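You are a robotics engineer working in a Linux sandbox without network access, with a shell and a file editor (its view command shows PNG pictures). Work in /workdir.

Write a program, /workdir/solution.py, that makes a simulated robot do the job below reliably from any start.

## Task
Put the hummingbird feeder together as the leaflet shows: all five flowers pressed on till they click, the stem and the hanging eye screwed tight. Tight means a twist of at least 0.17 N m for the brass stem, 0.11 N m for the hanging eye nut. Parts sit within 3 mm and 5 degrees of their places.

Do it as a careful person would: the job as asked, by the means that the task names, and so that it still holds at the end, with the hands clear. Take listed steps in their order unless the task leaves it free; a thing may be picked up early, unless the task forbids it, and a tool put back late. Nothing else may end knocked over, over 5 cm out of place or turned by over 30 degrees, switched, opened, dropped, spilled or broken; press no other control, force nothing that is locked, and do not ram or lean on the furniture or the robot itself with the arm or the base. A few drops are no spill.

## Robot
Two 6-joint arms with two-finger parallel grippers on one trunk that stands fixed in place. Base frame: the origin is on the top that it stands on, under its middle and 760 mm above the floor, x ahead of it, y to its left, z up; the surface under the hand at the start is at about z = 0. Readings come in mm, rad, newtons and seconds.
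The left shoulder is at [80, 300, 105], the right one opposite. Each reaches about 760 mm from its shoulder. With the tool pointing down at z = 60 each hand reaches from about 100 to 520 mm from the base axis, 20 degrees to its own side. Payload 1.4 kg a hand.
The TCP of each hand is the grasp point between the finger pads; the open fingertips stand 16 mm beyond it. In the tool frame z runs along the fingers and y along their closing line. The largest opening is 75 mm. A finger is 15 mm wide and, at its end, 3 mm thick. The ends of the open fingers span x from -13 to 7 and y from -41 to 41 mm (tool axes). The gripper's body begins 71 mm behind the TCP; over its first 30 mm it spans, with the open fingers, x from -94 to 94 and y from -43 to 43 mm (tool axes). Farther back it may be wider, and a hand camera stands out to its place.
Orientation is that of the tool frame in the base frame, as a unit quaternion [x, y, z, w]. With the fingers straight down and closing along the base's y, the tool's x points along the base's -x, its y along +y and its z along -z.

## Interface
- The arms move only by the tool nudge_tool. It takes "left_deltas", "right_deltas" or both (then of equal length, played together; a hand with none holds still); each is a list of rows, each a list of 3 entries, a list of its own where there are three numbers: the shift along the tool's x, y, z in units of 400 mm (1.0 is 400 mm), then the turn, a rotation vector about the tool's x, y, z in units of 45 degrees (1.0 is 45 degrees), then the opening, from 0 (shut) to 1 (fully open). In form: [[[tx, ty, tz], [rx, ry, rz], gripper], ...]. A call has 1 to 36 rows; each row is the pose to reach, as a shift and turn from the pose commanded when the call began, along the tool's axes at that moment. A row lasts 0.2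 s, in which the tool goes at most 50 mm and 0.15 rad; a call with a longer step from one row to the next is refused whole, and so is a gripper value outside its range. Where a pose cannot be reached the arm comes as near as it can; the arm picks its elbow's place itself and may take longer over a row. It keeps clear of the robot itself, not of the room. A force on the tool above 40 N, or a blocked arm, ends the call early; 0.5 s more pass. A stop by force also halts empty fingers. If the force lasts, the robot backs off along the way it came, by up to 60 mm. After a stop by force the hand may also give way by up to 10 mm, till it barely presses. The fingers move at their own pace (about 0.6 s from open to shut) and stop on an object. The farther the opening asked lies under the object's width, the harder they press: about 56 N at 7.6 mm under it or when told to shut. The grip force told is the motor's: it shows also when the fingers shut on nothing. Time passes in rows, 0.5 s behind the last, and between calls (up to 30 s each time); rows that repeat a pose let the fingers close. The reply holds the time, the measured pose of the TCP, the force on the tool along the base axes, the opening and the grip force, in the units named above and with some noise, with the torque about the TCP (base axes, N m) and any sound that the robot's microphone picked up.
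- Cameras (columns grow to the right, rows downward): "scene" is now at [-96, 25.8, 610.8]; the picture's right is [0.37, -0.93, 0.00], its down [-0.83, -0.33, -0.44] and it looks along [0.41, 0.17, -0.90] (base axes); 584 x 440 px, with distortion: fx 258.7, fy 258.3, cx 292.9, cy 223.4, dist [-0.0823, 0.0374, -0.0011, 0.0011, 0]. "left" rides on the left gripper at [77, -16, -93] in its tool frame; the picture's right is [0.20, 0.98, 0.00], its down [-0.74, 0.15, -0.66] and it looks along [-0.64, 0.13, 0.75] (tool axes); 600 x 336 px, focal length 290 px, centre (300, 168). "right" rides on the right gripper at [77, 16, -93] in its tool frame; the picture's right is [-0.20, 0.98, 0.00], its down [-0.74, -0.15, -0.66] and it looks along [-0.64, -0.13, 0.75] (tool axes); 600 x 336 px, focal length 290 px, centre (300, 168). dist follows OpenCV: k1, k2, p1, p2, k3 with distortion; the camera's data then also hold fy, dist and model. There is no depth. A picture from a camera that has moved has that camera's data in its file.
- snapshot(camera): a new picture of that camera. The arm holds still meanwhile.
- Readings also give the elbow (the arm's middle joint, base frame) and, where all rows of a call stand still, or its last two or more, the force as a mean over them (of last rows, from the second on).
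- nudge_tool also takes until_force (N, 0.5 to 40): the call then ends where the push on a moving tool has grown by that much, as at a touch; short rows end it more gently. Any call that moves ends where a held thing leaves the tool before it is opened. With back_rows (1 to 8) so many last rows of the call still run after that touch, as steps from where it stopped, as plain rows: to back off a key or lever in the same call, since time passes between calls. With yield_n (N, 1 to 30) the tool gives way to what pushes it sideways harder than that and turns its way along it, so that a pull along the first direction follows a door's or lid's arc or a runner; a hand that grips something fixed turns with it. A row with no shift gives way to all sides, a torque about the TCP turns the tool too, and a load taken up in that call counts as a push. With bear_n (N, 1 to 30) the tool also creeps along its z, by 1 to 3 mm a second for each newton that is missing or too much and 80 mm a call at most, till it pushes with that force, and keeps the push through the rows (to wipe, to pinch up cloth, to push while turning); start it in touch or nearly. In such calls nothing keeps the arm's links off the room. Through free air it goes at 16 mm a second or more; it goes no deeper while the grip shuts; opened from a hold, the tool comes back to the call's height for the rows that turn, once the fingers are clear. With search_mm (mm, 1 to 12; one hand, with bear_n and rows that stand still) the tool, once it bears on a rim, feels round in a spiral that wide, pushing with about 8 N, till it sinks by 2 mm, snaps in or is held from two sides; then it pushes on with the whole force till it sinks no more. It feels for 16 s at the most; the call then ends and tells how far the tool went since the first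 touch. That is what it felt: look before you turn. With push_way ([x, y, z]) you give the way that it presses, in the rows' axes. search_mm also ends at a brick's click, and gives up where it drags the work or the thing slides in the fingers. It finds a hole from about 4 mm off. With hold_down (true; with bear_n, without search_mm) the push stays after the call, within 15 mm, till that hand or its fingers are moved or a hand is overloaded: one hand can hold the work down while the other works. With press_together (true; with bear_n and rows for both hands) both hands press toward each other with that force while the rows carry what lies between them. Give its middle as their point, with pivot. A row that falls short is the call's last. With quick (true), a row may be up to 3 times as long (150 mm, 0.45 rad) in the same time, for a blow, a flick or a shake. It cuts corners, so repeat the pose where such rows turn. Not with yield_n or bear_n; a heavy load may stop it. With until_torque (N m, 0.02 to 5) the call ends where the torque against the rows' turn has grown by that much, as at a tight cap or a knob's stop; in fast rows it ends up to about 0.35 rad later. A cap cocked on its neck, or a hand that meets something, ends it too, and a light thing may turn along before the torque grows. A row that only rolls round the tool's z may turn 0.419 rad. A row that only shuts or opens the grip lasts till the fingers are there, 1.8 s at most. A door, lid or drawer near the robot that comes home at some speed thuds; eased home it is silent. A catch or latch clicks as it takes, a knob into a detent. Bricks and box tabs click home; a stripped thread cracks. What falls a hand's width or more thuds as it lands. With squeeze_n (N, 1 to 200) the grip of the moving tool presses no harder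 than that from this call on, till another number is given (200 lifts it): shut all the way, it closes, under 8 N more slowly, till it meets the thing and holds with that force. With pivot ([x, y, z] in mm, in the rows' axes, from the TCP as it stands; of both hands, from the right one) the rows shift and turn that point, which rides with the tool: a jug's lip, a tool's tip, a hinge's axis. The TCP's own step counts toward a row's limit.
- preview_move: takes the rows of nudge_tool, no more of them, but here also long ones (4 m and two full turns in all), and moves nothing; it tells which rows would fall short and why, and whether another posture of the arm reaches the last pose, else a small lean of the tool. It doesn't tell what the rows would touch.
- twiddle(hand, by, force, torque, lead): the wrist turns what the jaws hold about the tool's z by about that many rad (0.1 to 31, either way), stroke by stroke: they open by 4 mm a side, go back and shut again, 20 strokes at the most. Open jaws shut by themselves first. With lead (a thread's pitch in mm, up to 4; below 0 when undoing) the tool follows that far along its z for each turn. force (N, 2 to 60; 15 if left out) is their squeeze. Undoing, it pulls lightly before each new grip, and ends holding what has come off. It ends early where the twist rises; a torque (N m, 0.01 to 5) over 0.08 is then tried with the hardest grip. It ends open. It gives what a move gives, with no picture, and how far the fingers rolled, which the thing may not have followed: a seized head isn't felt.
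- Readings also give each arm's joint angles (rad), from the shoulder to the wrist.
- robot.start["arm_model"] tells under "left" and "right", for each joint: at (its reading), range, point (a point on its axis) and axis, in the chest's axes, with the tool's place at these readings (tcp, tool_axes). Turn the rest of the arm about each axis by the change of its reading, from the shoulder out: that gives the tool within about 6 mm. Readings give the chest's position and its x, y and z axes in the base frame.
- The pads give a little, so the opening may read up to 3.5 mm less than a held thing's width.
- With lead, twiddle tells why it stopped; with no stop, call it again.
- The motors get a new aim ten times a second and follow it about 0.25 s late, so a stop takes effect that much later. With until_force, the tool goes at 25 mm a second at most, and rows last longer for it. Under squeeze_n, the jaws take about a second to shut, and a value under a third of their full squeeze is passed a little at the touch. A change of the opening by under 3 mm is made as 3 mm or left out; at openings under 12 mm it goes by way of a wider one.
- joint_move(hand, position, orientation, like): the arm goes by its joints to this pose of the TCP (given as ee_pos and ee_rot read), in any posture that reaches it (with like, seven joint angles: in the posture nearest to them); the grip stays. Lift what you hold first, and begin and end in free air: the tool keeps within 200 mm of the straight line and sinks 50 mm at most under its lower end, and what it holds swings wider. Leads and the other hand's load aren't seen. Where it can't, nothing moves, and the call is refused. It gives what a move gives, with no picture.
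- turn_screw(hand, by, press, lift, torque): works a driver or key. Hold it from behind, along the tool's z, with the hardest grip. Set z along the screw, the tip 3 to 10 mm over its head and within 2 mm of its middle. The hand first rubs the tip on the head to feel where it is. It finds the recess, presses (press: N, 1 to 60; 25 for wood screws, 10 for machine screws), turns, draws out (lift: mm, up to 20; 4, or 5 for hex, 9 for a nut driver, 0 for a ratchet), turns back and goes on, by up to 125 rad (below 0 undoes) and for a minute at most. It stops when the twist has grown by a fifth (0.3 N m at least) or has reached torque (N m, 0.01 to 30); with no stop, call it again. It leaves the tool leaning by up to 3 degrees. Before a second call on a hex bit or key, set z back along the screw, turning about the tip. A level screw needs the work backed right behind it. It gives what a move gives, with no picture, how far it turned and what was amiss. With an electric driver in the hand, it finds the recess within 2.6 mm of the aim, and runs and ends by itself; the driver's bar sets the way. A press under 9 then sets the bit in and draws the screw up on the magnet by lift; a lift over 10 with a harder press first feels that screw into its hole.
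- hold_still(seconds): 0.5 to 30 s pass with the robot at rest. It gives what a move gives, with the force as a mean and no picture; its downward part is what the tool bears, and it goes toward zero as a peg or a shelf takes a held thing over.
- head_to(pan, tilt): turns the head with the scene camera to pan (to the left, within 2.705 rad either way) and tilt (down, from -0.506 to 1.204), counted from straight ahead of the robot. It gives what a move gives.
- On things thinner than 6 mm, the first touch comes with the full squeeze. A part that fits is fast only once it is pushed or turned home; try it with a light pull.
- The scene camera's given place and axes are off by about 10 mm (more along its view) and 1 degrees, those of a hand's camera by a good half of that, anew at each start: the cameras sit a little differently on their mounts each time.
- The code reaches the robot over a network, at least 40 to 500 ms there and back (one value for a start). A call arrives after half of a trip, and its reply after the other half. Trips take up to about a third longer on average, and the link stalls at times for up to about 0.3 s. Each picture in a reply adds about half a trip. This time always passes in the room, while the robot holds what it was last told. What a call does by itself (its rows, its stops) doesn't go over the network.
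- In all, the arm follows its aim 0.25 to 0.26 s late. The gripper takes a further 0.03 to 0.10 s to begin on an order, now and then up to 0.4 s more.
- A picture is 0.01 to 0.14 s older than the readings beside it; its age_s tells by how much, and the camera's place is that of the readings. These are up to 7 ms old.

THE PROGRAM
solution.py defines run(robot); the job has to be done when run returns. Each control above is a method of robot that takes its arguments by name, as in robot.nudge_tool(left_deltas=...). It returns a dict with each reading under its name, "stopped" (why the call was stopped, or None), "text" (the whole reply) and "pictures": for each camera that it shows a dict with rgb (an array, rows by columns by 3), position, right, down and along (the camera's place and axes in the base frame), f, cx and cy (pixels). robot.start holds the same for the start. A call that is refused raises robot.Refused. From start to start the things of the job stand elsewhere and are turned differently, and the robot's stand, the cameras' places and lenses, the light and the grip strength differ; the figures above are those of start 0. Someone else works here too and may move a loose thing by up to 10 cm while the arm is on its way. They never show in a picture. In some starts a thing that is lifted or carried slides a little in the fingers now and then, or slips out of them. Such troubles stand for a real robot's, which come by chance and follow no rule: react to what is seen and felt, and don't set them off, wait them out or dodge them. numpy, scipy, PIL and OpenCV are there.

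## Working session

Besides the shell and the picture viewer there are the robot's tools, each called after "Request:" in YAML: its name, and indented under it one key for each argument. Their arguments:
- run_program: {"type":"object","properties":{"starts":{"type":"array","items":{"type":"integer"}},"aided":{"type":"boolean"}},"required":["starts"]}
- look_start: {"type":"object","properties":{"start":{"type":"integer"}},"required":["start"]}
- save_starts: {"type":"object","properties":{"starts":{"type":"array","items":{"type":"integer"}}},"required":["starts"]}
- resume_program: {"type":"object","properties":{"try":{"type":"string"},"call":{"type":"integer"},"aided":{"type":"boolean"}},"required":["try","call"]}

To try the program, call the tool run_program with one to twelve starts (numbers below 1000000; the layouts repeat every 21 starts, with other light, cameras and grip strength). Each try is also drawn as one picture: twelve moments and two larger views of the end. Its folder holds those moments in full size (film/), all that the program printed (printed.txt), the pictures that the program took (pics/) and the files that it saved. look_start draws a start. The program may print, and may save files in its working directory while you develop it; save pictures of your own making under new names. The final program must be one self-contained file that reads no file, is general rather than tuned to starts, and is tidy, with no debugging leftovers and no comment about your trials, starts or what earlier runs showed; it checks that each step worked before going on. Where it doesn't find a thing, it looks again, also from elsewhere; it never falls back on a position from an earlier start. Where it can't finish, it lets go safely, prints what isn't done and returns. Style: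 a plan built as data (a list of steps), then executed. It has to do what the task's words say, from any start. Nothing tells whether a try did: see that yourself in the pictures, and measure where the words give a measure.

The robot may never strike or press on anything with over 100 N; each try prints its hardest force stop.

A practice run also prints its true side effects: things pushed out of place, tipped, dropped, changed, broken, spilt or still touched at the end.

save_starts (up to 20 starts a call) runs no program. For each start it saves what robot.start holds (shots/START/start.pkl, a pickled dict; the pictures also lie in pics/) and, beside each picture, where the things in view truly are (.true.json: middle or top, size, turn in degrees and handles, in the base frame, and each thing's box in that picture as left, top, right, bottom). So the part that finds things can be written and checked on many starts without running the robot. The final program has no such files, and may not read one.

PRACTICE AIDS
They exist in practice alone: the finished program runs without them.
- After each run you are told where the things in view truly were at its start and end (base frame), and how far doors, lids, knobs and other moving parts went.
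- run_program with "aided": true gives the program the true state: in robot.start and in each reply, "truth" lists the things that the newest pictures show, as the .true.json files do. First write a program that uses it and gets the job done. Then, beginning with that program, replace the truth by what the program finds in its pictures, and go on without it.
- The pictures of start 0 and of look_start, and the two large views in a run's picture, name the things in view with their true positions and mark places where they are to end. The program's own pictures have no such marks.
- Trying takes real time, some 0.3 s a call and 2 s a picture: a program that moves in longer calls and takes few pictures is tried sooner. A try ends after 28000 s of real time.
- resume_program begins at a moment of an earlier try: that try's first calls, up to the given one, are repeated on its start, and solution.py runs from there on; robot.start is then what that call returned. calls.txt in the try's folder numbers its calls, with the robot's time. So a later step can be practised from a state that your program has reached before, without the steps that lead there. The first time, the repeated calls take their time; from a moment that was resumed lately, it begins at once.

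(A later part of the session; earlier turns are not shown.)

```bash
cd /workdir; cat src/a_base.py src/b_arm.py
```

```text
"""Puts the hummingbird feeder together with the left arm, guided by its hand camera.

The arm first calibrates itself on the parts it sees. Each part is then found by its outline,
picked up, measured in the fingers against its seat in one picture, and set on, pressed or screwed.
"""
from collections import Counter
from dataclasses import dataclass, field
from functools import lru_cache
from itertools import groupby, islice, product, takewhile

import cv2
import numpy as np
from scipy import ndimage as ndi
from scipy.spatial import ConvexHull
from scipy.spatial.transform import Rotation

# ---------------------------------------------------------------- geometry (mm, degrees)

UP = np.array([0.0, 0.0, 1.0])


def unit(v):
    v = np.asarray(v, float)
    return v / np.maximum(np.linalg.norm(v, axis=-1, keepdims=True), 1e-12)


def spin(axis, degrees):
    return cv2.Rodrigues(np.radians(degrees) * np.asarray(axis, float))[0]


def rotvec(matrix):
    return Rotation.from_matrix(matrix).as_rotvec()


def pose(rotation=np.eye(3), position=(0, 0, 0)):
    out = np.eye(4)
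    out[:3, :3], out[:3, 3] = rotation, position
    return out


def inverse(t):
    return np.linalg.inv(t)


def carry(t, points):
    return np.asarray(points, float) @ t[:3, :3].T + t[:3, 3]


def shifted(t, offset):
    return pose(t[:3, :3], t[:3, 3] + offset)


def turned(t, axis, degrees, about):
    r = spin(axis, degrees)
    return pose(r, about - r @ about) @ t


def separation(a, b, lever):
    """How far two poses are apart, a turn counting as the way that the end of a lever goes."""
    angle = np.arccos(np.clip((np.trace(a[:3, :3].T @ b[:3, :3]) - 1) / 2, -1, 1))
    return max(np.linalg.norm(b[:3, 3] - a[:3, 3]), lever * angle)


def between(a, b, share):
    w = rotvec(a[:3, :3].T @ b[:3, :3])
    return pose(a[:3, :3] @ spin(np.degrees(w), share), a[:3, 3] + share * (b[:3, 3] - a[:3, 3]))


def heading(degrees):
    return np.array([np.cos(np.radians(degrees)), np.sin(np.radians(degrees)), 0.0])


def bearing(v):
    return np.degrees(np.arctan2(v[1], v[0]))


def wrap(degrees):
    return (degrees + 180) % 360 - 180


def lean_of(t):
    return np.degrees(np.arccos(np.clip(t[2, 2], -1, 1)))


def righted(t, lean=0.0):
    """The motion about its own origin that leaves a thing with this lean."""
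    axis = np.cross(t[:3, 2], UP) if abs(t[2, 2]) < 1 - 1e-9 else t[:3, 1]
    return turned(np.eye(4), unit(axis), lean_of(t) - lean, t[:3, 3])


def hand_rotation(azimuth, tilt, lean=0.0):
    """Camera facing along the azimuth, fingers tilted forward from straight down."""
    down = np.diag([-1.0, 1.0, -1.0])
    return spin(UP, azimuth) @ spin([0, 1, 0], -tilt) @ spin([1, 0, 0], lean) @ down


def solve(residuals, x, scale, rounds=10):
    """Robust least squares; returns the solution and its residuals."""
    def cost(r):
        return np.log1p((r / scale) ** 2).sum()

    x = np.array(x, float)
    r = residuals(x)
    for _ in range(rounds):
        jac = np.stack([(residuals(x + 1e-4 * e) - r) / 1e-4 for e in np.eye(len(x))], 1)
        weighted = jac / (1 + (r / scale) ** 2)[:, None]
        step = np.linalg.solve(weighted.T @ jac + 1e-9 * np.eye(len(x)), weighted.T @ r)
        for share in (1, 0.4, 0.1):
            trial = residuals(x - share * step)
            if cost(trial) < cost(r):
                break
        else:
            break
        gain = cost(r) - cost(trial)
        x, r = x - share * step, trial
        if gain < 1e-4 * cost(r):
            break
    return x, r


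# ---------------------------------------------------------------- the arm

JOINTS = [0, 1, 3, 4, 5, 6]
FRICTION_LAG = np.array([5, 8, 9, 6.5, 6, 7.5]) * 1e-3
STIFFNESS = np.array([80, 80, 80, 10, 10, 10])
SHAKE = (2.4, -2.2, 2, -1.8, 1.6, -1.4, 1.3, -1.2, 1.1, -1, 0.9, -0.8, 0.7, -0.5, 0)
SHAKE_WAY = np.array([1, 1, -1, 1, 1, 1])
FULL_OPENING = 75.0
TIP = 14.6
CAMERA_MOUNT = pose(Rotation.from_matrix(np.array(
    [[0.2028, 0.9792, 0], [-0.7383, 0.153, -0.6569], [-0.6433, 0.133, 0.754]]).T).as_matrix(),
    [77.4, -15.9, -92.6])
FOCAL, CENTRE = 290.2, np.array([299.5, 167.5])
# The robot keeps its hand, taken as balls (x, y, z, radius), off its body, taken as posts (x, y, top, radius).
HAND_BALLS = np.array([[96, -19, -93, 33], [0, 58, -57, 32], [0, -58, -57, 32],
                       [0, 38, -6, 34], [0, -38, -6, 34], [-50, 0, -70, 89]])
BODY_POSTS = np.array([[60, 300, 110, 40], [60, 234, 37, 24], [60, 366, 37, 24], [-25, 0, 600, 1], [0, 0, 46, 27]])

# What calibration finds: offsets of joints 2 to 6, the base's height, the camera's shift and turn, the base's tilt.
OFFSETS, HEIGHT, CAMERA, TILT = slice(0, 5), 5, slice(6, 12), slice(12, 14)
USUAL_ERROR = np.array([1.0, 0, 0, 0, 0, 0, 0, 0, 0, 0, 0, 0, -0.1, -1.15])
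ERROR_SPREAD = np.array([0.8, 1.5, 3, 3, 3, 5, 4, 4, 7, 0.6, 0.6, 0.6, 0.15, 0.25])
JOINT_PLAY = np.radians([0.15, 0.05, 0.05, 0.1, 0.18, 0.1])


class Trouble(Exception):
    """A step did not go as it should."""


class Camera:
    def __init__(self, tool, error):
        e = error[CAMERA]
        self.pose = tool @ CAMERA_MOUNT @ pose(spin(e[3:6], 1), e[:3])
        self.position = self.pose[:3, 3]

    def local(self, points):
        return (np.asarray(points, float) - self.position) @ self.pose[:3, :3]

    def project(self, points):
        p = self.local(points)
        return CENTRE + FOCAL * p[..., :2] / np.maximum(p[..., 2:], 1.0)

    def rays(self, pixels):
        p = (np.asarray(pixels, float) - CENTRE) / FOCAL
        return np.concatenate([p, np.ones_like(p[..., :1])], -1) @ self.pose[:3, :3].T

    def at_height(self, pixels, z):
        rays = self.rays(pixels)
        reach = (z - self.position[2]) / np.minimum(rays[..., 2], -1e-3)
        return self.position + rays * reach[..., None]


class Arm:
    """The left arm, moved by true poses: its calibration stands between them and the motors."""

    def __init__(self, robot):
        self.robot, self.reply = robot, robot.start
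        model = robot.start["arm_model"]["left"]
        chest = np.array(robot.start["chest position"])
        self.rest = np.array(model["at"])[JOINTS]
        self.limits = np.array(model["range"])[JOINTS]
        self.points = np.array(model["point"])[JOINTS] + chest
        self.axes = unit(np.array(model["axis"])[JOINTS])
        self.home = pose(Rotation.from_matrix(np.array(model["tool_axes"]).T).as_matrix(),
                         np.array(model["tcp"]) + chest)
        self.error = USUAL_ERROR
        self.opening, self.clicked = FULL_OPENING, False
        self.anchor()

    def forward(self, q, jacobian=False):
        t, points, axes = np.eye(4), [], []
        for point, axis, angle in zip(self.points, self.axes, np.degrees(q - self.rest)):
            points.append(carry(t, point))
            axes.append(t[:3, :3] @ axis)
            r = spin(axis, angle)
            t = t @ pose(r, point - r @ point)
        t = t @ self.home
        if jacobian:
            return t, np.vstack([np.cross(axes, t[:3, 3] - points).T, 200 * np.array(axes).T])
        return t

    def offsets(self, error):
        return np.radians(np.r_[0, error[OFFSETS]])

    def stand(self, error):
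        """The motion that takes the arm's base to where it truly is."""
        return shifted(turned(np.eye(4), np.r_[error[TILT], 0], 1, self.points[0]), error[HEIGHT] * UP)

    def joints_for(self, target, near=None):
        """Joint readings at which the tool truly has this pose, or None if out of reach."""
        target = inverse(self.stand(self.error)) @ target
        if near is None:
            q = self.rest.copy()
            q[0] = -np.radians(self.outward(target[:3, 3]))
        else:
            q = near + self.offsets(self.error)
        for _ in range(40):
            t, jac = self.forward(q, True)
            miss = np.r_[target[:3, 3] - t[:3, 3], 200 * rotvec(target[:3, :3] @ t[:3, :3].T)]
            if np.abs(miss).max() < 0.01:
                q = q - self.offsets(self.error)
                return q if self.leeway(q) > 0.03 else None
            step = np.linalg.solve(jac.T @ jac + 25 * np.eye(6), jac.T @ miss)
            q = q + step * min(1, 0.4 / np.abs(step).max())
        return None

    def leeway(self, q):
        """How far a posture is from the joints' ends and from meeting the body, 100 mm counting as a radian."""
        ways = np.maximum(carry(self.forward(q), HAND_BALLS[:, :3])[:, None] - BODY_POSTS[:, :3], [-np.inf, -np.inf, 0])
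        gaps = np.linalg.norm(ways, axis=-1) - BODY_POSTS[:, 3] - HAND_BALLS[:, 3:]
        return min(gaps.min() / 100, (q - self.limits[:, 0]).min(), (self.limits[:, 1] - q).min())

    def outward(self, point):
        return bearing(np.asarray(point)[:2] - self.points[0, :2])

    def joints(self):
        return np.array(self.reply["left_joint angles"])[JOINTS]

    def read_pose(self):
        return pose(self.forward(self.joints())[:3, :3], self.reply["left_ee_pos"])

    def correct(self, read, q, error=None):
        error = self.error if error is None else error
        return self.stand(error) @ self.forward(q + self.offsets(error)) @ inverse(self.forward(q)) @ read

    def pose_at(self, q):
        return self.stand(self.error) @ self.forward(q + self.offsets(self.error))

    def where(self):
        return self.correct(self.read_pose(), self.joints())

    def width(self):
        return self.reply["left_opening"]

    def twist(self):
        """The clockwise twist in N m: the mean of the reading and of what the wrist's lag tells."""
        return (self.reply["left_moment"][2] + STIFFNESS[5] * (self.joints()[5] - self.aim[5])) / 2

    def anchor(self):
        """Takes the place where the arm rests for the place it is told to be."""
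        self.command, self.lead, self.push = self.read_pose(), np.zeros(6), 0.0
        self.aim = self.joints()
        for _ in range(2):
            t, jac = self.forward(self.aim, True)
            self.aim = self.aim + np.linalg.pinv(jac) @ np.r_[self.command[:3, 3] - t[:3, 3], 0, 0, 0]

    def send(self, rows, **options):
        self.reply = self.robot.nudge_tool(left_deltas=rows, **options)
        self.clicked |= "snap" in self.reply["text"]

    def play(self, postures, **options):
        """Sends joint postures as rows of tool poses. Tells whether a stop that was asked for came."""
        poses, longest = [self.command], 90 if options.get("quick") else 45
        for goal in map(self.forward, postures):
            last = poses[-1]
            count = int(separation(last, goal, 320) / longest) + 1
            poses += [between(last, goal, i / count) for i in range(1, count)] + [goal]
        for first in range(1, len(poses), 36):
            batch = poses[first:first + 36]
            steps = [inverse(self.command) @ t for t in batch]
            rows = [[(s[:3, 3] / 400).tolist(), (rotvec(s[:3, :3]) / (np.pi / 4)).tolist(),
                     float(self.opening / FULL_OPENING)] for s in steps]
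            self.send(rows, **options)
            stop = self.reply["stopped"] or "the arm fell short" * ("out of reach" in self.reply["text"])
            if stop:
                self.anchor()
                if "until_torque" in options and "torque" in stop:
                    return True
                raise Trouble(stop)
            self.command = batch[-1]
        return False

    def track(self, waypoints, step=30.0, start=None):
        """Joint postures along straight lines through true poses, or None if out of reach."""
        q, postures = self.aim if start is None else start, []
        here = self.pose_at(q)
        for goal in waypoints:
            count = int(separation(here, goal, 222) / step) + 1
            for i in range(count):
                q = self.joints_for(between(here, goal, (i + 1) / count), q)
                if q is None:
                    return None
                postures.append(q)
            here = goal
        return postures + [q]

    def follow(self, postures, push=0.0, release=False, settle=False, **options):
        """Goes through postures, each joint led by its friction, and comes to push down with so many N.

        Releasing lets the push die away over the last rows. Settling shakes the friction off at the end.
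        """
        postures, rows = postures + postures[-1:] * (2 + int(abs(push - self.push) / 3) - len(postures)), []
        for i, q in enumerate(postures, 1):
            wanted = min(push, 3 * (len(postures) - i)) if release else push
            self.lead = np.clip(self.lead + (q - self.aim) / 1e-3, -1, 1)
            self.aim, self.push = q, self.push + np.clip(wanted - self.push, -3, 3)
            rows.append(q + self.lead * FRICTION_LAG - self.push * self.forward(q, True)[1][2] / 1000 / STIFFNESS)
        if settle:
            rows += [self.aim + a * SHAKE_WAY * FRICTION_LAG for a in SHAKE]
        stopped = self.play(rows, **options)
        if settle:
            self.anchor()
        return stopped

    def move(self, *waypoints, step=30.0, **options):
        postures = self.track(waypoints, step)
        if postures is None:
            raise Trouble("a pose is out of reach")
        return self.follow(postures, **options)

    def home_in(self, goal):
        """Creeps till the readings show the tool right over or at the goal. Gives the pose that was aimed at."""
        aimed = goal
        for _ in range(4):
            self.move(aimed, step=2)
            miss = (goal - self.where())[:3, 3] * [1, 1, 0]
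            if np.linalg.norm(miss) < 0.45:
                break
            aimed = shifted(aimed, 0.8 * miss)
        return aimed

    def press(self, newtons):
        if newtons != self.push:
            self.follow([self.aim], newtons)

    def grip(self, opening, **options):
        self.opening = min(opening, FULL_OPENING)
        row = [[0, 0, 0], [0, 0, 0], float(self.opening / FULL_OPENING)]
        self.send([row] * 2, **options)
        return self.width()

    def look(self):
        return View(self, self.robot.snapshot(camera="left")["pictures"]["left"]["rgb"])
```

```bash
cd /workdir; cat src/g_motion.py src/h_watch.py
```

```text
# ---------------------------------------------------------------- moving among the parts

BODY = np.array([[x, y, z] for x in (-94, 94) for y in (-45, 45) for z in (-71, -180)])
TRAY_HALF, TRAY_RIM, TALLEST_LOOSE = 110.0, 16.0, 104.0
MARGIN, BITE, SLACK = 14.0, 6.0, 14.0
SHOULDER, ELBOW = np.eye(6)[1:3]
WAYS_UP = ((0, SHOULDER), (0.5, ELBOW))
LIFTS = (0, 0.05, 0.1, 0.17, 0.26, 0.38, 0.5, 0.65, 0.8)
LEVERS = np.array([380, 380, 330, 300, 300, 280])
CLEAR_PIXEL = np.array([300.0, 90.0])


def holding(point, azimuth, tilt):
    """The tool pose with a point between the pads, near their ends."""
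    r = hand_rotation(azimuth, tilt)
    return pose(r, point - (TIP - BITE) * r[:, 2])


def carrying(held, place, azimuth, lean=0.0):
    """The tool pose that has a held part upright, or leaning, with its foot at a place."""
    tool = pose(hand_rotation(azimuth, 0))
    tool = righted(tool @ held.pose, lean) @ tool
    return shifted(tool, place - (tool @ held.pose)[:3, 3])


def azimuth_of(tool):
    return bearing(tool[:3, 1]) - 90


def paced(corners):
    """Postures along a path through joint space that sets out and arrives slowly."""
    length, marks = np.r_[0, np.cumsum(np.abs(np.diff(corners, axis=0) * LEVERS).max(1) + 1e-6)], [0]
    while marks[-1] < length[-1]:
        marks.append(marks[-1] + min(36, 8 + 0.7 * marks[-1], 4 + 0.4 * (length[-1] - marks[-1])))
    return list(np.stack([np.interp(marks[1:], length, column) for column in np.transpose(corners)], 1))


class Gauge:
    """Tells how much room the hand and its load have at a tool pose."""

    def __init__(self, things, width, load=None):
        pieces = hand_pieces(width) + [BODY] + ([load.points()] if load else [])
        self.hulls, self.corners = [faces(piece) for piece in pieces], np.concatenate(pieces)
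        self.points = np.concatenate([np.zeros((0, 3))] + [thing.points() for thing in things])

    def gap(self, tool):
        local = carry(inverse(tool), self.points)
        local = local[np.linalg.norm(local, axis=1) < 220]
        return min(outside(planes, local).min(initial=100) for planes in self.hulls)

    def room(self, tool, floor):
        above = carry(tool, self.corners)[:, 2].min() - floor
        return min(above, self.gap(tool))

    def aloft(self, tool):
        """Whether the fingers are clear of the table and the body of the tray's rim."""
        return carry(tool, self.corners[:8])[:, 2].min() > 0 and carry(tool, BODY)[:, 2].min() > TRAY_RIM + 3

    def fits(self, tool, gap):
        return self.aloft(tool) and self.gap(tool) > gap


class Bench:
    """The arm among the things it knows of. The held part's pose is in the tool frame.

    While in doubt, it takes it that things may be anywhere.
    """

    def __init__(self, robot):
        self.arm = Arm(robot)
        self.loose, self.feeder, self.held, self.tray = [], [], None, None
        self.in_doubt, self.setbacks = True, 0

    def things(self, but=None):
        return [thing for thing in self.loose + self.feeder if thing is not but]

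    def gauge(self):
        width = self.held.width() if self.held else max(self.arm.width(), self.arm.opening)
        return Gauge(self.things(), width, self.held)

    def floor(self):
        """The height above which there is nothing but what the arm knows of."""
        return TALLEST_LOOSE if self.in_doubt else TRAY_RIM

    def skyline(self):
        """The height that the hand keeps above on its way, since the feeder may be moved at any time."""
        return max([self.floor()] + [thing.top() for thing in self.feeder])

    def leeway(self, tool):
        q = self.arm.joints_for(tool) if self.in_bounds(tool) else None
        return 0 if q is None else self.arm.leeway(q)

    def reaches(self, *tools, leeway=0.07):
        return all(self.leeway(tool) > leeway for tool in tools)

    def easiest(self, azimuths, tools_at):
        """The first azimuth at whose tool poses the arm has ample leeway, or else that with the most."""
        return max(azimuths, key=lambda azimuth: min(0.15, *map(self.leeway, tools_at(azimuth))))

    def in_bounds(self, tool):
        """Whether the hand is clear of the trunk, of what stands at the left and of the leaflet behind the tray."""
        x, y, z = carry(tool, BODY).T
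        before_leaflet = self.tray is None or (x - 0.6 * z).max() < self.tray[0] + TRAY_HALF + 10
        return before_leaflet and y.max() < 600 and np.linalg.norm(carry(tool, [0, 0, -70])[:2]) > 95

    def travel(self, goal, floor=None, settle=False):
        """Goes to a pose or a posture, lifting the arm at the shoulder or elbow as far as the things need it."""
        start, end = self.arm.aim, goal if goal.ndim == 1 else self.arm.joints_for(goal)
        if end is None:
            raise Trouble("a pose is out of reach")
        gauge, leeway = self.gauge(), min(0, self.arm.leeway(start) - 0.02)

        def clear(a, b, height, need):
            return all(gauge.room(self.arm.pose_at(q), height) > need and self.arm.leeway(q) > leeway
                       for q in paced([a, b])[::-1])

        def lifted(q, height):
            need = min(MARGIN, gauge.room(self.arm.pose_at(q), TRAY_RIM)) - 3
            high = [(cost + lift, q - lift * joints) for cost, joints in WAYS_UP for lift in LIFTS]
            return [(cost, up) for cost, up in high if clear(up, up, height, MARGIN) and clear(q, up, TRAY_RIM, need)]

        for height in (floor or self.skyline(), self.floor()):
            ways = product(lifted(start, height), lifted(end, height))
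            for (_, up), (_, over) in sorted(ways, key=lambda way: way[0][0] + way[1][0]):
                if clear(over, up, height, MARGIN):
                    return self.arm.follow(paced([start, up, over, end]), settle=settle)
        raise Trouble("there is no free way")

    def rise(self, height):
        """Goes straight up by so much, or as far as the arm can."""
        here = self.arm.pose_at(self.arm.aim)
        for share in (1, 0.8, 0.6, 0.4, 0.2):
            postures = self.arm.track([shifted(here, share * height * UP)], 9)
            if postures:
                self.arm.follow(postures)
                return

    def look_at(self, point, azimuth, tilt, distance, berth=MARGIN):
        """Takes a picture of a point from the free pose that is nearest to the wanted one."""
        self.arm.opening = FULL_OPENING
        gauge = self.gauge()
        changes = product((0, 25, 50, 80, 120), (0, 20, -20, 45, -45, 75, -75, 110, -110), (0, 10, -10, 20, 32))
        for farther, turn, more in sorted(changes, key=lambda c: 0.6 * c[0] + abs(c[1]) + 2 * abs(c[2])):
            r = hand_rotation(azimuth + turn, tilt + more)
            camera = Camera(pose(r), self.arm.error)
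            tool = pose(r, point - camera.position - (distance + farther) * unit(camera.rays(CLEAR_PIXEL)))
            if gauge.room(tool, self.floor()) > MARGIN + 2 and gauge.gap(tool) > berth and self.leeway(tool) > 0.1:
                self.travel(tool)
                return self.arm.look()
        raise Trouble("there is no free view")

    def grasps(self, thing, tilts):
        """Tool poses at which the open hand fits round a loose part, the handiest first.

        After a setback another side is tried first.
        """
        point, period = thing.grip(), SHAPES[thing.kind].period
        gauge = Gauge(self.things(but=thing), thing.width() + SLACK)
        handy = self.arm.outward(point) + (0, 0, 55, -55)[self.setbacks % 4]
        if lying(thing.pose):
            options = [(0, bearing(thing.pose[:3, 2]) + turn) for turn in (0, 180)]
        else:
            options = [(80 * bool(period and turn % period), bearing(thing.pose[:3, 0]) + turn)
                       for turn in range(0, 360, 12)]
        options.sort(key=lambda o: o[0] + abs(wrap(o[1] - handy)))
        for gap, tilt, (_, azimuth) in product((5, 1.5), tilts, options):
            tool = holding(point, azimuth, tilt)
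            above = shifted(tool, self.headroom(thing, tool) * UP)
            if gauge.fits(tool, gap) and gauge.fits(shifted(tool, 15 * UP), gap) and self.reaches(tool, above):
                yield tool

    def headroom(self, thing, tool):
        """How far the hand has to rise for its fingertips to pass over a thing."""
        return thing.top() + TIP + 8 - tool[2, 3]

    def close_on(self, thing):
        if abs(self.arm.grip(0, squeeze_n=KINDS[thing.kind].squeeze) - thing.width()) > 4:
            raise Trouble(f"the fingers did not get the {thing.kind}")

    def pick(self, thing, tool):
        """Takes a last look at a loose part, grips it with the tool's pose corrected, and lifts it."""
        planned = thing.grip()
        view = self.look_at(thing.points().mean(0), azimuth_of(tool), 10, 170)
        found = refine(view, thing.kind, thing.pose, 14)
        if found.support < PLAIN:
            raise Trouble(f"the {thing.kind} is not where it was")
        turn = wrap(bearing(found.pose[:3, 2]) - bearing(thing.pose[:3, 2])) * lying(thing.pose)
        thing.pose = found.pose
        tool = shifted(turned(tool, UP, turn, planned), thing.grip() - planned)
        self.arm.opening = thing.width() + SLACK
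        self.travel(shifted(tool, self.headroom(thing, tool) * UP), TRAY_RIM)
        self.arm.move(shifted(tool, 8 * UP), step=9)
        self.arm.move(tool, step=4)
        short = self.arm.where()[2, 3] - tool[2, 3]
        if short > 2.5:
            self.arm.move(shifted(tool, -short * UP), step=4)
        if self.arm.where()[2, 3] > tool[2, 3] + 4.5:
            raise Trouble(f"the fingers do not get down beside the {thing.kind}")
        self.close_on(thing)
        held = Thing(thing.kind, inverse(self.arm.where()) @ thing.pose, thing.upturned)
        square = unit(held.pose[:3, 2] * [1, 0, 1])
        held.pose = turned(held.pose, np.cross(held.pose[:3, 2], square), np.degrees(1), held.grip())
        held.pose = shifted(held.pose, -held.grip() * [0, 1, 0])
        self.held, self.arm.clicked = held, False
        self.loose.remove(thing)
        self.rise(32)

    def sight_held(self, view):
        """Measures how the part sits in the fingers."""
        tool, shape = view.tool(), SHAPES[self.held.kind]
        t, _ = slide([view], shape, tool @ self.held.pose, 7, view.camera().pose[:3, :2].T)
        across = unit(np.cross(tool[:3, 1], t[:3, 2]))
        axes = np.array([across, np.cross(t[:3, 2], across), t[:3, 2]]).T
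        pivot = carry(inverse(self.held.pose), self.held.grip())
        sway = KINDS[self.held.kind].sway
        found = fit(view, shape, t, [2, 1, 2, sway / 5, sway, 15 * bool(shape.period)], pivot, axes)
        if found.support < 0.35:
            raise Trouble(f"the {self.held.kind} is not seen in the fingers")
        self.held.pose = inverse(tool) @ found.pose

    def let_go(self, thing):
        """Opens the fingers round a thing and rises clear of it."""
        self.arm.press(0)
        self.arm.grip(self.arm.width() + SLACK)
        self.held = None
        self.rise(self.headroom(thing, self.arm.where()))
# ---------------------------------------------------------------- keeping track of the feeder and the parts

# Where the hand looks at the table from: the TCP, the azimuth, the tilt and the lean.
SURVEY = [((230, 320, 150), -60, 20, 10), ((290, 430, 150), -80, -10, 10), ((260, 380, 150), 80, 5, -20),
          ((260, 410, 150), 150, -10, 0), ((290, 370, 150), 90, 20, -20), ((340, 220, 150), 70, -5, -10),
          ((270, 120, 150), 20, -5, -10), ((270, -50, 160), 30, 5, -20), ((190, -100, 160), -70, 20, 0),
          ((230, 30, 150), -60, 10, 0), ((230, 180, 150), -70, 0, 10), ((310, 160, 150), -130, -10, 10),
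          ((250, -40, 150), -110, 20, 0), ((250, -60, 150), -140, 5, 10)]
WORK_SPOTS = np.array([[190, -25, 0], [185, -50, 0], [180, -75, 0], [175, -100, 0]], float)
COVER_FOOT, COVER_TOP, FLOWER_FOOT = 28.0, 39.5, 40.0
SPIGOTS = circle(SPIGOT_RING, 5)
STUD, ROD_END = lathe((58, 3.7), (69, 3.7)), lathe((145, 2.8), (155.6, 2.8))


class Watch(Bench):
    """Finds things and looks the feeder over. The feeder's parts are listed from the basin upward."""

    def __init__(self, robot):
        super().__init__(robot)
        self.calibrated, self.tours, self.cover_spot = False, 0, None

    def tour(self):
        """Pictures of the whole table, from other places each time."""
        shift = 22 * heading(137 * self.tours) * bool(self.tours)
        self.tours += 1
        self.arm.opening, views = FULL_OPENING, []
        gauge = self.gauge()
        for position, *angles in SURVEY:
            q = self.arm.joints_for(pose(hand_rotation(*angles), position + shift))
            raised = [] if q is None else [q - lift * SHOULDER for lift in LIFTS[:6]]
            q = next((q for q in raised if gauge.room(self.arm.pose_at(q), TALLEST_LOOSE) > MARGIN + 8), None)
            if q is not None:
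                self.travel(q, TALLEST_LOOSE, settle=not self.calibrated)
                views.append(self.arm.look())
        return views

    def survey(self, views):
        """Finds the loose parts anew, looking again while some are missing. It adds to the views given."""
        wanted = Counter({name: kind.count for name, kind in KINDS.items()}) - census(self.feeder)
        for _ in range(3 if wanted else 0):
            views = views[-16:] + self.tour()
            self.calibrated = self.calibrated or calibrate(self.arm, views) >= 12
            for floors in ((3,), (3, 22, COVER_TOP)) if self.calibrated else ():
                self.loose = find(views, wanted, self.feeder, floors)
                if census(self.loose) == wanted:
                    return self.ground()
        return self.ground()

    def ground(self):
        """Notes where the parts were first seen, and sets those near the table's height on it or on the tray."""
        small = np.array([thing.core() for thing in self.loose if thing.kind not in ("basin", "cover")])
        if self.tray is None and len(small):
            self.tray = (small.min(0) + small.max(0)) / 2
        for thing in self.loose:
            height = foot(thing.kind, thing.pose)
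            if height < 11:
                on_tray = self.tray is not None and np.abs(thing.core() - self.tray)[:2].max() < TRAY_HALF
                thing.pose = shifted(thing.pose, (TRAY_FLOOR * on_tray - height) * UP)
            if thing.kind == "cover" and self.cover_spot is None:
                self.cover_spot = thing.pose[:3, 3] * [1, 1, 0]

    def spare_spots(self, kind):
        """Where a part may be put aside: in the tray if it is small, where the cover lay, or where the work is."""
        spots = [] if self.cover_spot is None else [self.cover_spot, *(self.cover_spot + circle(55, 6))]
        if self.tray is not None and kind not in ("basin", "cover"):
            grid = [np.r_[self.tray[:2] + offset, TRAY_FLOOR] for offset in product((0, -45, 45), repeat=2)]
            return grid + spots
        return spots + list(WORK_SPOTS)

    def shift_feeder(self, motion):
        for thing in self.feeder:
            thing.pose = motion @ thing.pose

    def add_to_feeder(self, thing):
        self.feeder = sorted(self.feeder + [thing], key=lambda t: t.pose[2, 3])

    def feeder_shape(self):
        if len(self.feeder) == 1:
            return SHAPES["basin"]
        stub = {"cover": STUD, "flower": STUD, "cup": ROD_END}.get(self.feeder[-1].kind)
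        layers = [] if stub is None else [("yellow", [stub])]
        for colour, things in groupby(self.feeder[:0:-1], lambda t: t.kind != "flower" and KINDS[t.kind].colour):
            layers.append((colour, [piece for t in things for piece in t.pieces(inverse(self.feeder[0].pose))]))
        return Shape(layers, 72, {"dot": SPIGOTS + (COVER_FOOT + SPIGOT_Z) * UP,
                                  "eye": SPIGOTS + (FLOWER_FOOT + EYE_Z) * UP})

    def ports(self):
        """The flowers on the feeder, by the numbers of their spigots."""
        frame = inverse(self.feeder[0].pose)
        return {round(bearing(carry(frame, t.core())) / 72) % 5: t for t in self.feeder if t.kind == "flower"}

    def sight_feeder(self, view, point):
        """Measures where a point of the feeder is as seen from here. Tells whether the feeder was seen."""
        shape, before = self.feeder_shape(), self.feeder[0].pose
        screens = self.held.pieces(view.tool()) if self.held else []
        t, _ = slide([view], shape, before, 14, screens=screens)
        spread = [3, 3, 3, 0.15, 0.15, 5] if shape.period else [3, 3, 0 if self.held else 2, 0, 0, 0]
        found = fit(view, shape, t, spread, point, screens=screens)
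        if found.support < 0.4 or abs(found.pose[2, 3]) > 10:
            return False
        upright = righted(found.pose) @ found.pose
        upright = shifted(upright, carry(found.pose, point) - carry(upright, point))
        taken = self.ports()
        turn = max(range(5), key=lambda k: sum(((i + k) % 5 in taken) == (sort == "eye") for sort, i in found.marks))
        self.shift_feeder(upright @ pose(spin(UP, -72 * turn)) @ inverse(before))
        return True

    def find_feeder(self):
        """Looks for the cover's red disc round its last place. Gives the pictures, or none if it is not found."""
        cover, views = self.feeder[1], []
        last = cover.core()
        for turns in ((0, 45), (-45, 0), (70, -70), (25, -25)):
            outward = self.arm.outward(cover.core())
            views += [self.look_at(cover.core(), outward + turn, 20, 330, berth=90) for turn in turns]
            near = [lump for lump in lumps(views, ["red", "yellow"], last[2]) if np.linalg.norm(lump[0] - last) < 170]
            middle, radius = max(near, key=lambda lump: lump[1], default=(last, 0))
            if radius > 45:
                self.shift_feeder(pose(position=(middle - cover.core()) * [1, 1, 0]))
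            if any(self.sight_feeder(view, COVER_TOP * UP) for view in views[::-1]):
                return views
        return []

    def look_at_feeder(self, thing, turn=0):
        """Takes a picture of a part of the feeder and gives it, if it shows the feeder."""
        middle = thing.points().mean(0)
        view = self.look_at(middle, self.arm.outward(middle) + turn, 12, 190)
        return view if self.sight_feeder(view, carry(inverse(self.feeder[0].pose), middle)) else None

    def checklist(self):
        """What is looked for on the feeder: its topmost part and a flower on each spigot."""
        top, ports = [t for t in self.feeder if t.kind != "flower"][-1], self.ports()
        spots = SPIGOTS + FLOWER_FOOT * UP if len(self.feeder) > 1 else []
        return [top] + [ports.get(i) or Thing("flower", self.feeder[0].pose @ pose(position=spot), work=1)
                        for i, spot in enumerate(spots)]

    def at_its_height(self, view, thing):
        if thing in self.feeder[:2]:
            return True
        shape = SHAPES[thing.kind]
        turns = [thing.pose @ pose(spin(UP, turn)) for turn in (range(0, 180, 20) if shape.period else [0])]
        found = max((fit(view, shape, t, [0.1, 0.1, 2, 0, 0, 20 * bool(shape.period)]) for t in turns),
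                    key=lambda f: f.support)
        return found.support > 0.4 and abs(found.pose[2, 3] - thing.pose[2, 3]) < 3

    def inspect(self):
        """Looks the feeder over. What two pictures show to be otherwise than thought is noted as a trouble."""
        doubts, seated, misses = dict.fromkeys(range(len(self.checklist())), 0), False, 0
        for turn in (0, 50, -50, 20, 80, -80, -20):
            unsettled = [i for i, doubt in doubts.items() if 0 <= doubt < 2] or [0] * (not seated and doubts[0] < 0)
            if not unsettled or misses == 2:
                break
            view = self.look_at_feeder(self.checklist()[unsettled[0]], turn)
            if view is None:
                misses += 1
                continue
            seated = seated or self.at_its_height(view, self.checklist()[0])
            for i, thing in enumerate(self.checklist()):
                there = thing in self.feeder[:2] or presence(view, thing, [t for t in self.feeder if t is not thing])
                if there is not None:
                    doubts[i] += -1 if there == (thing in self.feeder) else 1
        if misses == 2:
            raise Trouble("the feeder is not where it was")
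        things, remarks = self.checklist(), []
        for thing in (things[i] for i, doubt in doubts.items() if doubt > 0):
            remarks.append(f"a {thing.kind} is {'missing' if thing in self.feeder else 'on unexpectedly'}")
            (self.feeder.remove if thing in self.feeder else self.add_to_feeder)(thing)
        if not seated and things[0] in self.feeder:
            things[0].fast = False
            remarks.append(f"the {things[0].kind} is not seen at its height")
        if remarks:
            raise Trouble(", ".join(remarks))
```

```bash
cd /workdir; cat src/i_job.py
```

```text
# ---------------------------------------------------------------- the job

HOVER = 6.0
DITHER = np.r_[np.zeros((2, 3)), circle(2.5, 4)]
CIRCLING = (0, 4, 7, 10, 5)
SWIRL = [min(1, turn / 90, (810 - turn) / 90) * heading(turn) for turn in range(45, 811, 45)]
UPRIGHT_ENOUGH = {"stem": (0, 7), "nut": (0, 12, 20, 28, 34, 39), "flower": (0, 10, 18), "cup": (0, 15, 25, 32)}
ON_ITS_SIDE = (85, 92, 99, 104)
TILTS = (12, 18, 25, 30, 0, -12)
TURNS = sorted(range(-105, 106, 15), key=abs)
# How far a twist reading must exceed the twist asked for, given the wrist's friction, and where turning stops.
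TWIST_SURE, TWIST_AMPLE = 0.15, 0.22


class Job(Watch):
    """Builds the feeder."""

    # Fetching and putting down

    def places(self, held, leans, spots=None, turns=TURNS, but=None):
        """Tool poses that bring a held part down at a free spot with one of the leans."""
        gauge = Gauge(self.things(but), held.width() + SLACK, held)
        for lean in leans:
            down = carrying(held, np.zeros(3), 0, lean)
            down = shifted(down, -foot(held.kind, down @ held.pose) * UP)
            if gauge.aloft(shifted(down, TRAY_FLOOR * UP)):
                for turn, spot in product(turns, spots or self.spare_spots(held.kind)):
                    tool = pose(spin(UP, self.arm.outward(spot) + turn), spot) @ down
                    if gauge.fits(tool, 8) and self.reaches(tool, shifted(tool, 30 * UP)):
                        yield tool

    def put_down(self, places):
        """Lowers the held part at the first of the places. Gives it as it should come to rest."""
        tool = next(places, None)
        if tool is None:
            raise Trouble(f"there is no place to put the {self.held.kind}")
        self.travel(shifted(tool, 30 * UP))
        self.arm.move(shifted(tool, 6 * UP), step=6)
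        self.arm.move(tool, step=2)
        thing, self.held = come_to_rest(self.held.kind, tool @ self.held.pose), None
        return thing

    def upending(self, thing):
        """A grasp of a part and the least lean at which it can then be put down, or None."""
        grasps = list(self.grasps(thing, (0, 12, -12, 20, -20, 26, -26, 31, -31, 35, -35)))
        for lean, tool in product(ON_ITS_SIDE if thing.upturned else UPRIGHT_ENOUGH[thing.kind], grasps):
            held = Thing(thing.kind, inverse(tool) @ thing.pose, thing.upturned)
            if next(self.places(held, [lean + 2], but=thing), None) is not None:
                return tool, lean
        return None

    def stand_up(self, thing):
        """Puts a part down nearer to upright and within reach, or first lays it so that this can be done."""
        tool, lean = self.upending(thing) or (next(self.grasps(thing, (0, 12, -12, 24, -24)), None), None)
        if tool is None:
            raise Trouble(f"the {thing.kind} lies where the hand cannot take it")
        self.pick(thing, tool)
        self.sight_held(self.arm.look())
        if lean is None:
            across = self.places(self.held, [lean_of(thing.pose)], turns=(90, -90, 70, -70, 50, -50))
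            places = (t for t in islice(across, 24) if self.upending(come_to_rest(thing.kind, t @ self.held.pose)))
        else:
            places = self.places(self.held, lean + np.arange(7))
        self.loose.append(self.put_down(places))
        self.let_go(self.loose[-1])

    def fetch(self, kind, tilts):
        """Takes a part of this kind upright into the hand."""
        for _ in range(5):
            things = sorted((t for t in self.loose if t.kind == kind), key=lambda t: round(lean_of(t.pose) / 20))
            if not things:
                raise Trouble(f"no {kind} is in sight")
            for thing in things:
                tool = next(self.grasps(thing, tilts), None) if lean_of(thing.pose) < 20 else None
                if tool is not None:
                    return self.pick(thing, tool)
            self.stand_up(things[-1])
        raise Trouble(f"the {kind} does not get upright")

    def stand_basin(self, step):
        """Brings the basin to where the arm has room to work on the feeder's top."""
        self.fetch(step.kind, (25, 30, 20))
        spots = sorted(WORK_SPOTS, key=lambda s: any(np.linalg.norm((t.core() - s)[:2]) < 145 for t in self.loose))
        self.add_to_feeder(self.put_down(self.places(self.held, [0], spots)))
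        return self.feeder[0]

    # Setting parts on

    def seat(self, step, height):
        """The point of the feeder, in its own frame, where the step's part goes."""
        if step.kind != "flower":
            return height * UP
        return SPIGOTS[min(set(range(5)) - set(self.ports()))] + height * UP

    def over(self, step, height, azimuth):
        return carrying(self.held, carry(self.feeder[0].pose, self.seat(step, height)), azimuth)

    def clear_height(self, step):
        """The height on the feeder at which the step's part passes over all of it."""
        return max(step.entry, max(t.top() for t in self.feeder) - self.feeder[0].pose[2, 3]) + HOVER

    def tilts_for(self, point):
        """The hand's tilts with which it can work at a point."""
        azimuths = self.arm.outward(point) + np.array([30, 55])
        return [tilt for tilt in TILTS if any(self.reaches(holding(point, a, tilt)) for a in azimuths)] or [30]

    def sight_both(self, step):
        view = self.arm.look()
        self.sight_held(view)
        if not self.sight_feeder(view, self.seat(step, step.entry)):
            raise Trouble("the feeder is not where it was")

    def align(self, step, azimuth):
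        """Brings the held part just over its seat, measuring both in the same pictures."""
        for _ in range(4):
            self.sight_both(step)
            goal = self.over(step, step.entry + HOVER, azimuth)
            if np.linalg.norm((goal - self.arm.where())[:3, 3]) < 3:
                return
            self.arm.move(shifted(goal, max(self.arm.where()[2, 3] - goal[2, 3], 0) * UP), goal, step=8, settle=True)

    def align_cover(self, step, azimuth):
        """The cover hides the basin, so the two are measured side by side."""
        high = self.clear_height(step) + 2 * HOVER
        self.travel(shifted(self.over(step, high, azimuth), 115 * heading(azimuth + 90)), settle=True)
        self.sight_both(step)
        self.arm.move(self.over(step, high, azimuth), step=20)
        self.arm.move(self.over(step, step.entry + HOVER, azimuth), step=5, settle=True)
        self.sight_held(self.arm.look())

    def offset_from(self, step, height):
        """Where the held part's foot is from its seat at a height."""
        return (self.arm.where() @ self.held.pose)[:3, 3] - carry(self.feeder[0].pose, self.seat(step, height))

    def astray(self, step):
        """Whether the held part has missed its seat. The cover hides its own, so there the readings have to tell."""
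        if step.kind != "cover":
            self.sight_both(step)
        miss = self.offset_from(step, step.rest)
        return miss[2] < -4.5 or step.kind != "cover" and np.linalg.norm(miss[:2]) > 4.5

    def lower(self, step, azimuth, offset):
        """Lowers the held part gently, circling it wider and wider where it is held up. Tells whether it went on."""
        start = self.arm.home_in(shifted(self.over(step, step.entry + 2, azimuth), offset))
        end = shifted(start, (step.rest - step.entry - 2) * UP)
        for radius in CIRCLING:
            if radius:
                middle = shifted(end, (self.offset_from(step, step.rest)[2] - 4) * UP)
                self.arm.move(*[shifted(middle, radius * way) for way in SWIRL], step=12, push=2)
            for _ in range(5):
                before = self.offset_from(step, step.rest)[2]
                self.arm.move(shifted(end, max(before - 10, -5) * UP), step=2, push=2)
                if not 4 < self.offset_from(step, step.rest)[2] < before - 5:
                    break
            if self.astray(step):
                break
            if self.offset_from(step, step.rest)[2] < min(0.45 * (step.entry - step.rest), 5):
                return True
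        return False

    def set_on(self, step):
        """Fetches the step's part and leaves it, still gripped, loosely on its seat."""
        high = self.clear_height(step)
        point = carry(self.feeder[0].pose, self.seat(step, high + KINDS[step.kind].holds[0][0] + 5))
        self.fetch(step.kind, self.tilts_for(point))
        azimuths = self.arm.outward(point) + np.array([50, 40, 30, 15] * bool(step.turns) + TURNS)
        azimuth = self.easiest(azimuths, lambda a: (self.over(step, high + 3, a), self.over(step, step.rest - 5, a)))
        if step.kind != "cover":
            self.travel(self.over(step, high, azimuth), settle=True)
        for offset in DITHER:
            (self.align_cover if step.kind == "cover" else self.align)(step, azimuth)
            if self.lower(step, azimuth, spin(UP, azimuth) @ offset):
                break
            self.arm.move(self.over(step, step.entry + HOVER, azimuth), step=4, settle=True)
        else:
            raise Trouble(f"the {step.kind} does not go on")
        yaw = pose(spin(UP, bearing((self.arm.where() @ self.held.pose)[:3, 0])))
        if step.kind == "cover":
            self.feeder[0].pose = shifted(yaw, self.feeder[0].pose[:3, 3])
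        thing, self.held = Thing(step.kind, shifted(yaw, carry(self.feeder[0].pose, self.seat(step, step.seat)))), None
        self.add_to_feeder(thing)
        return thing

    def take_hold(self, thing):
        """Comes down on a part of the feeder and grips it."""
        if self.look_at_feeder(thing) is None:
            raise Trouble("the feeder is not where it was")
        point, tilt = thing.grip(), self.tilts_for(thing.grip() + 20 * UP)[0]
        azimuth = self.easiest(self.arm.outward(point) + np.array(TURNS), lambda a: [holding(point, a, tilt)])
        tool = holding(point, azimuth, tilt)
        heights = [shifted(tool, share * (self.headroom(thing, tool) + 7) * UP) for share in (1, 0.7, 0.4)]
        self.arm.opening, self.arm.clicked = thing.width() + SLACK, False
        self.travel(next(filter(self.reaches, heights), tool))
        self.arm.move(tool, step=5)
        self.close_on(thing)

    # The ways to make a part fast

    def rest(self, thing, step):
        """Parts that only lie on their seats need nothing more."""

    def clip(self, thing, step):
        """Presses harder and harder till the part clicks.

        One that is seen on its spigot and takes a second full press without a click is on already.
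        """
        thing.work += 1
        for newtons in range(8, 34, 4):
            if not self.arm.clicked:
                self.arm.press(newtons)
        if not self.arm.clicked and thing.work < 2:
            raise Trouble(f"the {thing.kind} does not click")

    def screw(self, thing, step):
        """Turns a part down stroke by stroke till the twist rises, then tightens it."""
        axis, tilt = thing.grip(), 180 - lean_of(self.arm.where())
        first, last = (self.farthest_turn(axis + 3 * UP, tilt, sense) for sense in (1, -1))
        needed, limit = 360 * step.turns, 0.12
        enough = max(thing.work, needed) + 0.6 * needed
        while thing.work < enough:
            tool = self.arm.pose_at(self.arm.aim)
            pace = {"step": 20, "until_torque": limit} if thing.work > 0.8 * needed else {}
            stopped = self.arm.move(*arc(tool, last, axis), push=5 if thing.work < 300 else 9, release=True, **pace)
            stiff = stopped or self.arm.twist() > 0.2
            thing.work += clockwise(tool, azimuth_of(self.arm.where()))
            self.regrip(thing, holding(axis, first, tilt))
            if stiff and self.tighten(thing, step):
                return
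            limit += 0.04 * stopped
        raise Trouble(f"the {thing.kind} does not get tight")

    def farthest_turn(self, point, tilt, sense):
        """The last azimuth, going to one side, at which the hand can hold a point."""
        azimuths = self.arm.outward(point) + sense * np.arange(0, 121, 5)
        within = takewhile(lambda a: self.reaches(holding(point, a, tilt), leeway=0.1), azimuths[1:])
        return [azimuths[0], *within][-1]

    def regrip(self, thing, tool):
        """Opens, turns back about the part and grips it again."""
        self.arm.grip(thing.width() + SLACK)
        self.arm.move(*arc(tool, azimuth_of(self.arm.where()), thing.grip())[::-1], tool, step=60, quick=True)
        self.close_on(thing)

    def tighten(self, thing, step):
        """Turns on by small steps with the hardest grip, holding the feeder down. Tells if the twist was there."""
        self.arm.grip(0, squeeze_n=200)
        self.arm.press(14)
        tool, excess = self.arm.pose_at(self.arm.aim), []
        for angle in range(3, 46, 3):
            self.arm.move(turned(tool, UP, -angle, thing.grip()), push=14)
            excess.append(self.arm.twist() - step.twist)
            if excess[-1] > TWIST_AMPLE or angle > 18 and excess[-1] < 0:
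                break
        self.arm.move(turned(tool, UP, 4 - angle, thing.grip()), push=14)
        return excess[-1] > TWIST_AMPLE or np.mean(excess[-3:]) > TWIST_SURE

    # Running the plan

    def steps_left(self):
        """The steps of the plan whose parts are not yet fast on the feeder."""
        done = census(thing for thing in self.feeder if thing.fast)
        return [step for i, step in enumerate(PLAN) if census(PLAN[:i + 1])[step.kind] > done[step.kind]]

    def do(self, step):
        """Does what is left of a step and checks the result."""
        thing = next((t for t in self.feeder if t.kind == step.kind and not t.fast), None)
        if thing:
            self.take_hold(thing)
        else:
            thing = step.bring(self, step)
        step.finish(self, thing, step)
        thing.fast = True
        self.let_go(thing)
        self.inspect()

    def free_hand(self):
        """Puts down what the hand still holds, opens it and rises."""
        self.arm.press(0)
        if self.held and self.arm.width() > self.held.width() - 6:
            self.rise(max(30, self.skyline() + MARGIN - foot(self.held.kind, self.arm.where() @ self.held.pose)))
            leans = [0, lean_of(pose(hand_rotation(0, 0)) @ self.held.pose)]
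            self.loose.append(self.put_down(self.places(self.held, leans)))
        self.held = None
        self.arm.grip(self.arm.width() + SLACK)
        self.rise(60)

    def take_stock(self):
        """Frees the hand and finds out anew where everything is. A bare basin counts as a loose part."""
        self.free_hand()
        views = self.find_feeder() if len(self.feeder) > 1 else []
        if views:
            self.inspect()
        elif len(self.feeder) > 2:
            raise Trouble("the feeder is not found")
        else:
            self.feeder = []
        self.survey(views)
        self.in_doubt = False

    def withdraw(self):
        """Leaves the hand open, high above the table and away from the feeder."""
        try:
            self.free_hand()
            self.travel(pose(hand_rotation(0, 20), [280, 300, 190]))
        except (Trouble, self.arm.robot.Refused) as trouble:
            print(f"Trouble while withdrawing the hand: {trouble}")
        self.arm.grip(FULL_OPENING)


def clockwise(tool, azimuth):
    """How far a tool has to turn clockwise to face along an azimuth."""
    return (azimuth_of(tool) - azimuth + 20) % 360 - 20


def arc(tool, azimuth, axis):
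    """Poses that turn a tool clockwise about an upright axis till it faces along an azimuth."""
    sweep = clockwise(tool, azimuth)
    return [turned(tool, UP, -a, axis) for a in np.linspace(0, sweep, int(abs(sweep) / 15) + 2)[1:]]


@dataclass
class Step:
    """A part, how it is brought to its place and how it is made fast there.

    Heights are those of its foot on the feeder: where it meets its seat, where it rests loosely and
    where it ends. A thread takes about so many turns, and the twist is the least that counts as tight, in N m.
    """
    text: str
    kind: str
    bring: object
    finish: object
    entry: float = 0.0
    rest: float = 0.0
    seat: float = 0.0
    turns: float = 0.0
    twist: float = 0.0


PLAN = [
    Step("stand the basin within reach", "basin", Job.stand_basin, Job.rest),
    Step("lay the cover on the basin", "cover", Job.set_on, Job.rest, entry=61, rest=COVER_FOOT, seat=COVER_FOOT),
    *[Step(f"press flower {n} on till it clicks", "flower", Job.set_on, Job.clip,
           entry=48.5, rest=42.3, seat=FLOWER_FOOT) for n in range(1, 6)],
    Step("screw the brass stem tight", "stem", Job.set_on, Job.screw,
         entry=70, rest=66.5, seat=58, turns=6, twist=0.17),
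    Step("slide the ant moat cup onto the stem", "cup", Job.set_on, Job.rest, entry=156, rest=117.5, seat=117.5),
    Step("screw the hanging eye tight", "nut", Job.set_on, Job.screw,
         entry=156, rest=152, seat=145.7, turns=6, twist=0.11),
]
PATIENCE = 9


def execute(job):
    """Works through the plan, taking stock after each trouble, till it is done or makes no headway."""
    fewest_left = len(PLAN)
    while (job.in_doubt or job.steps_left()) and job.setbacks < PATIENCE:
        try:
            if job.in_doubt:
                job.take_stock()
            else:
                job.do(job.steps_left()[0])
                if len(job.steps_left()) < fewest_left:
                    fewest_left, job.setbacks = len(job.steps_left()), 0
        except (Trouble, job.arm.robot.Refused) as trouble:
            print(f"Trouble: {trouble}")
            job.in_doubt, job.setbacks = True, job.setbacks + 1


def run(robot):
    job = Job(robot)
    execute(job)
    job.withdraw()
    if job.steps_left():
        print("Not done: " + "; ".join(step.text for step in job.steps_left()))
    else:
        print("The feeder is put together" + (", but the last check failed." if job.in_doubt else "."))
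```

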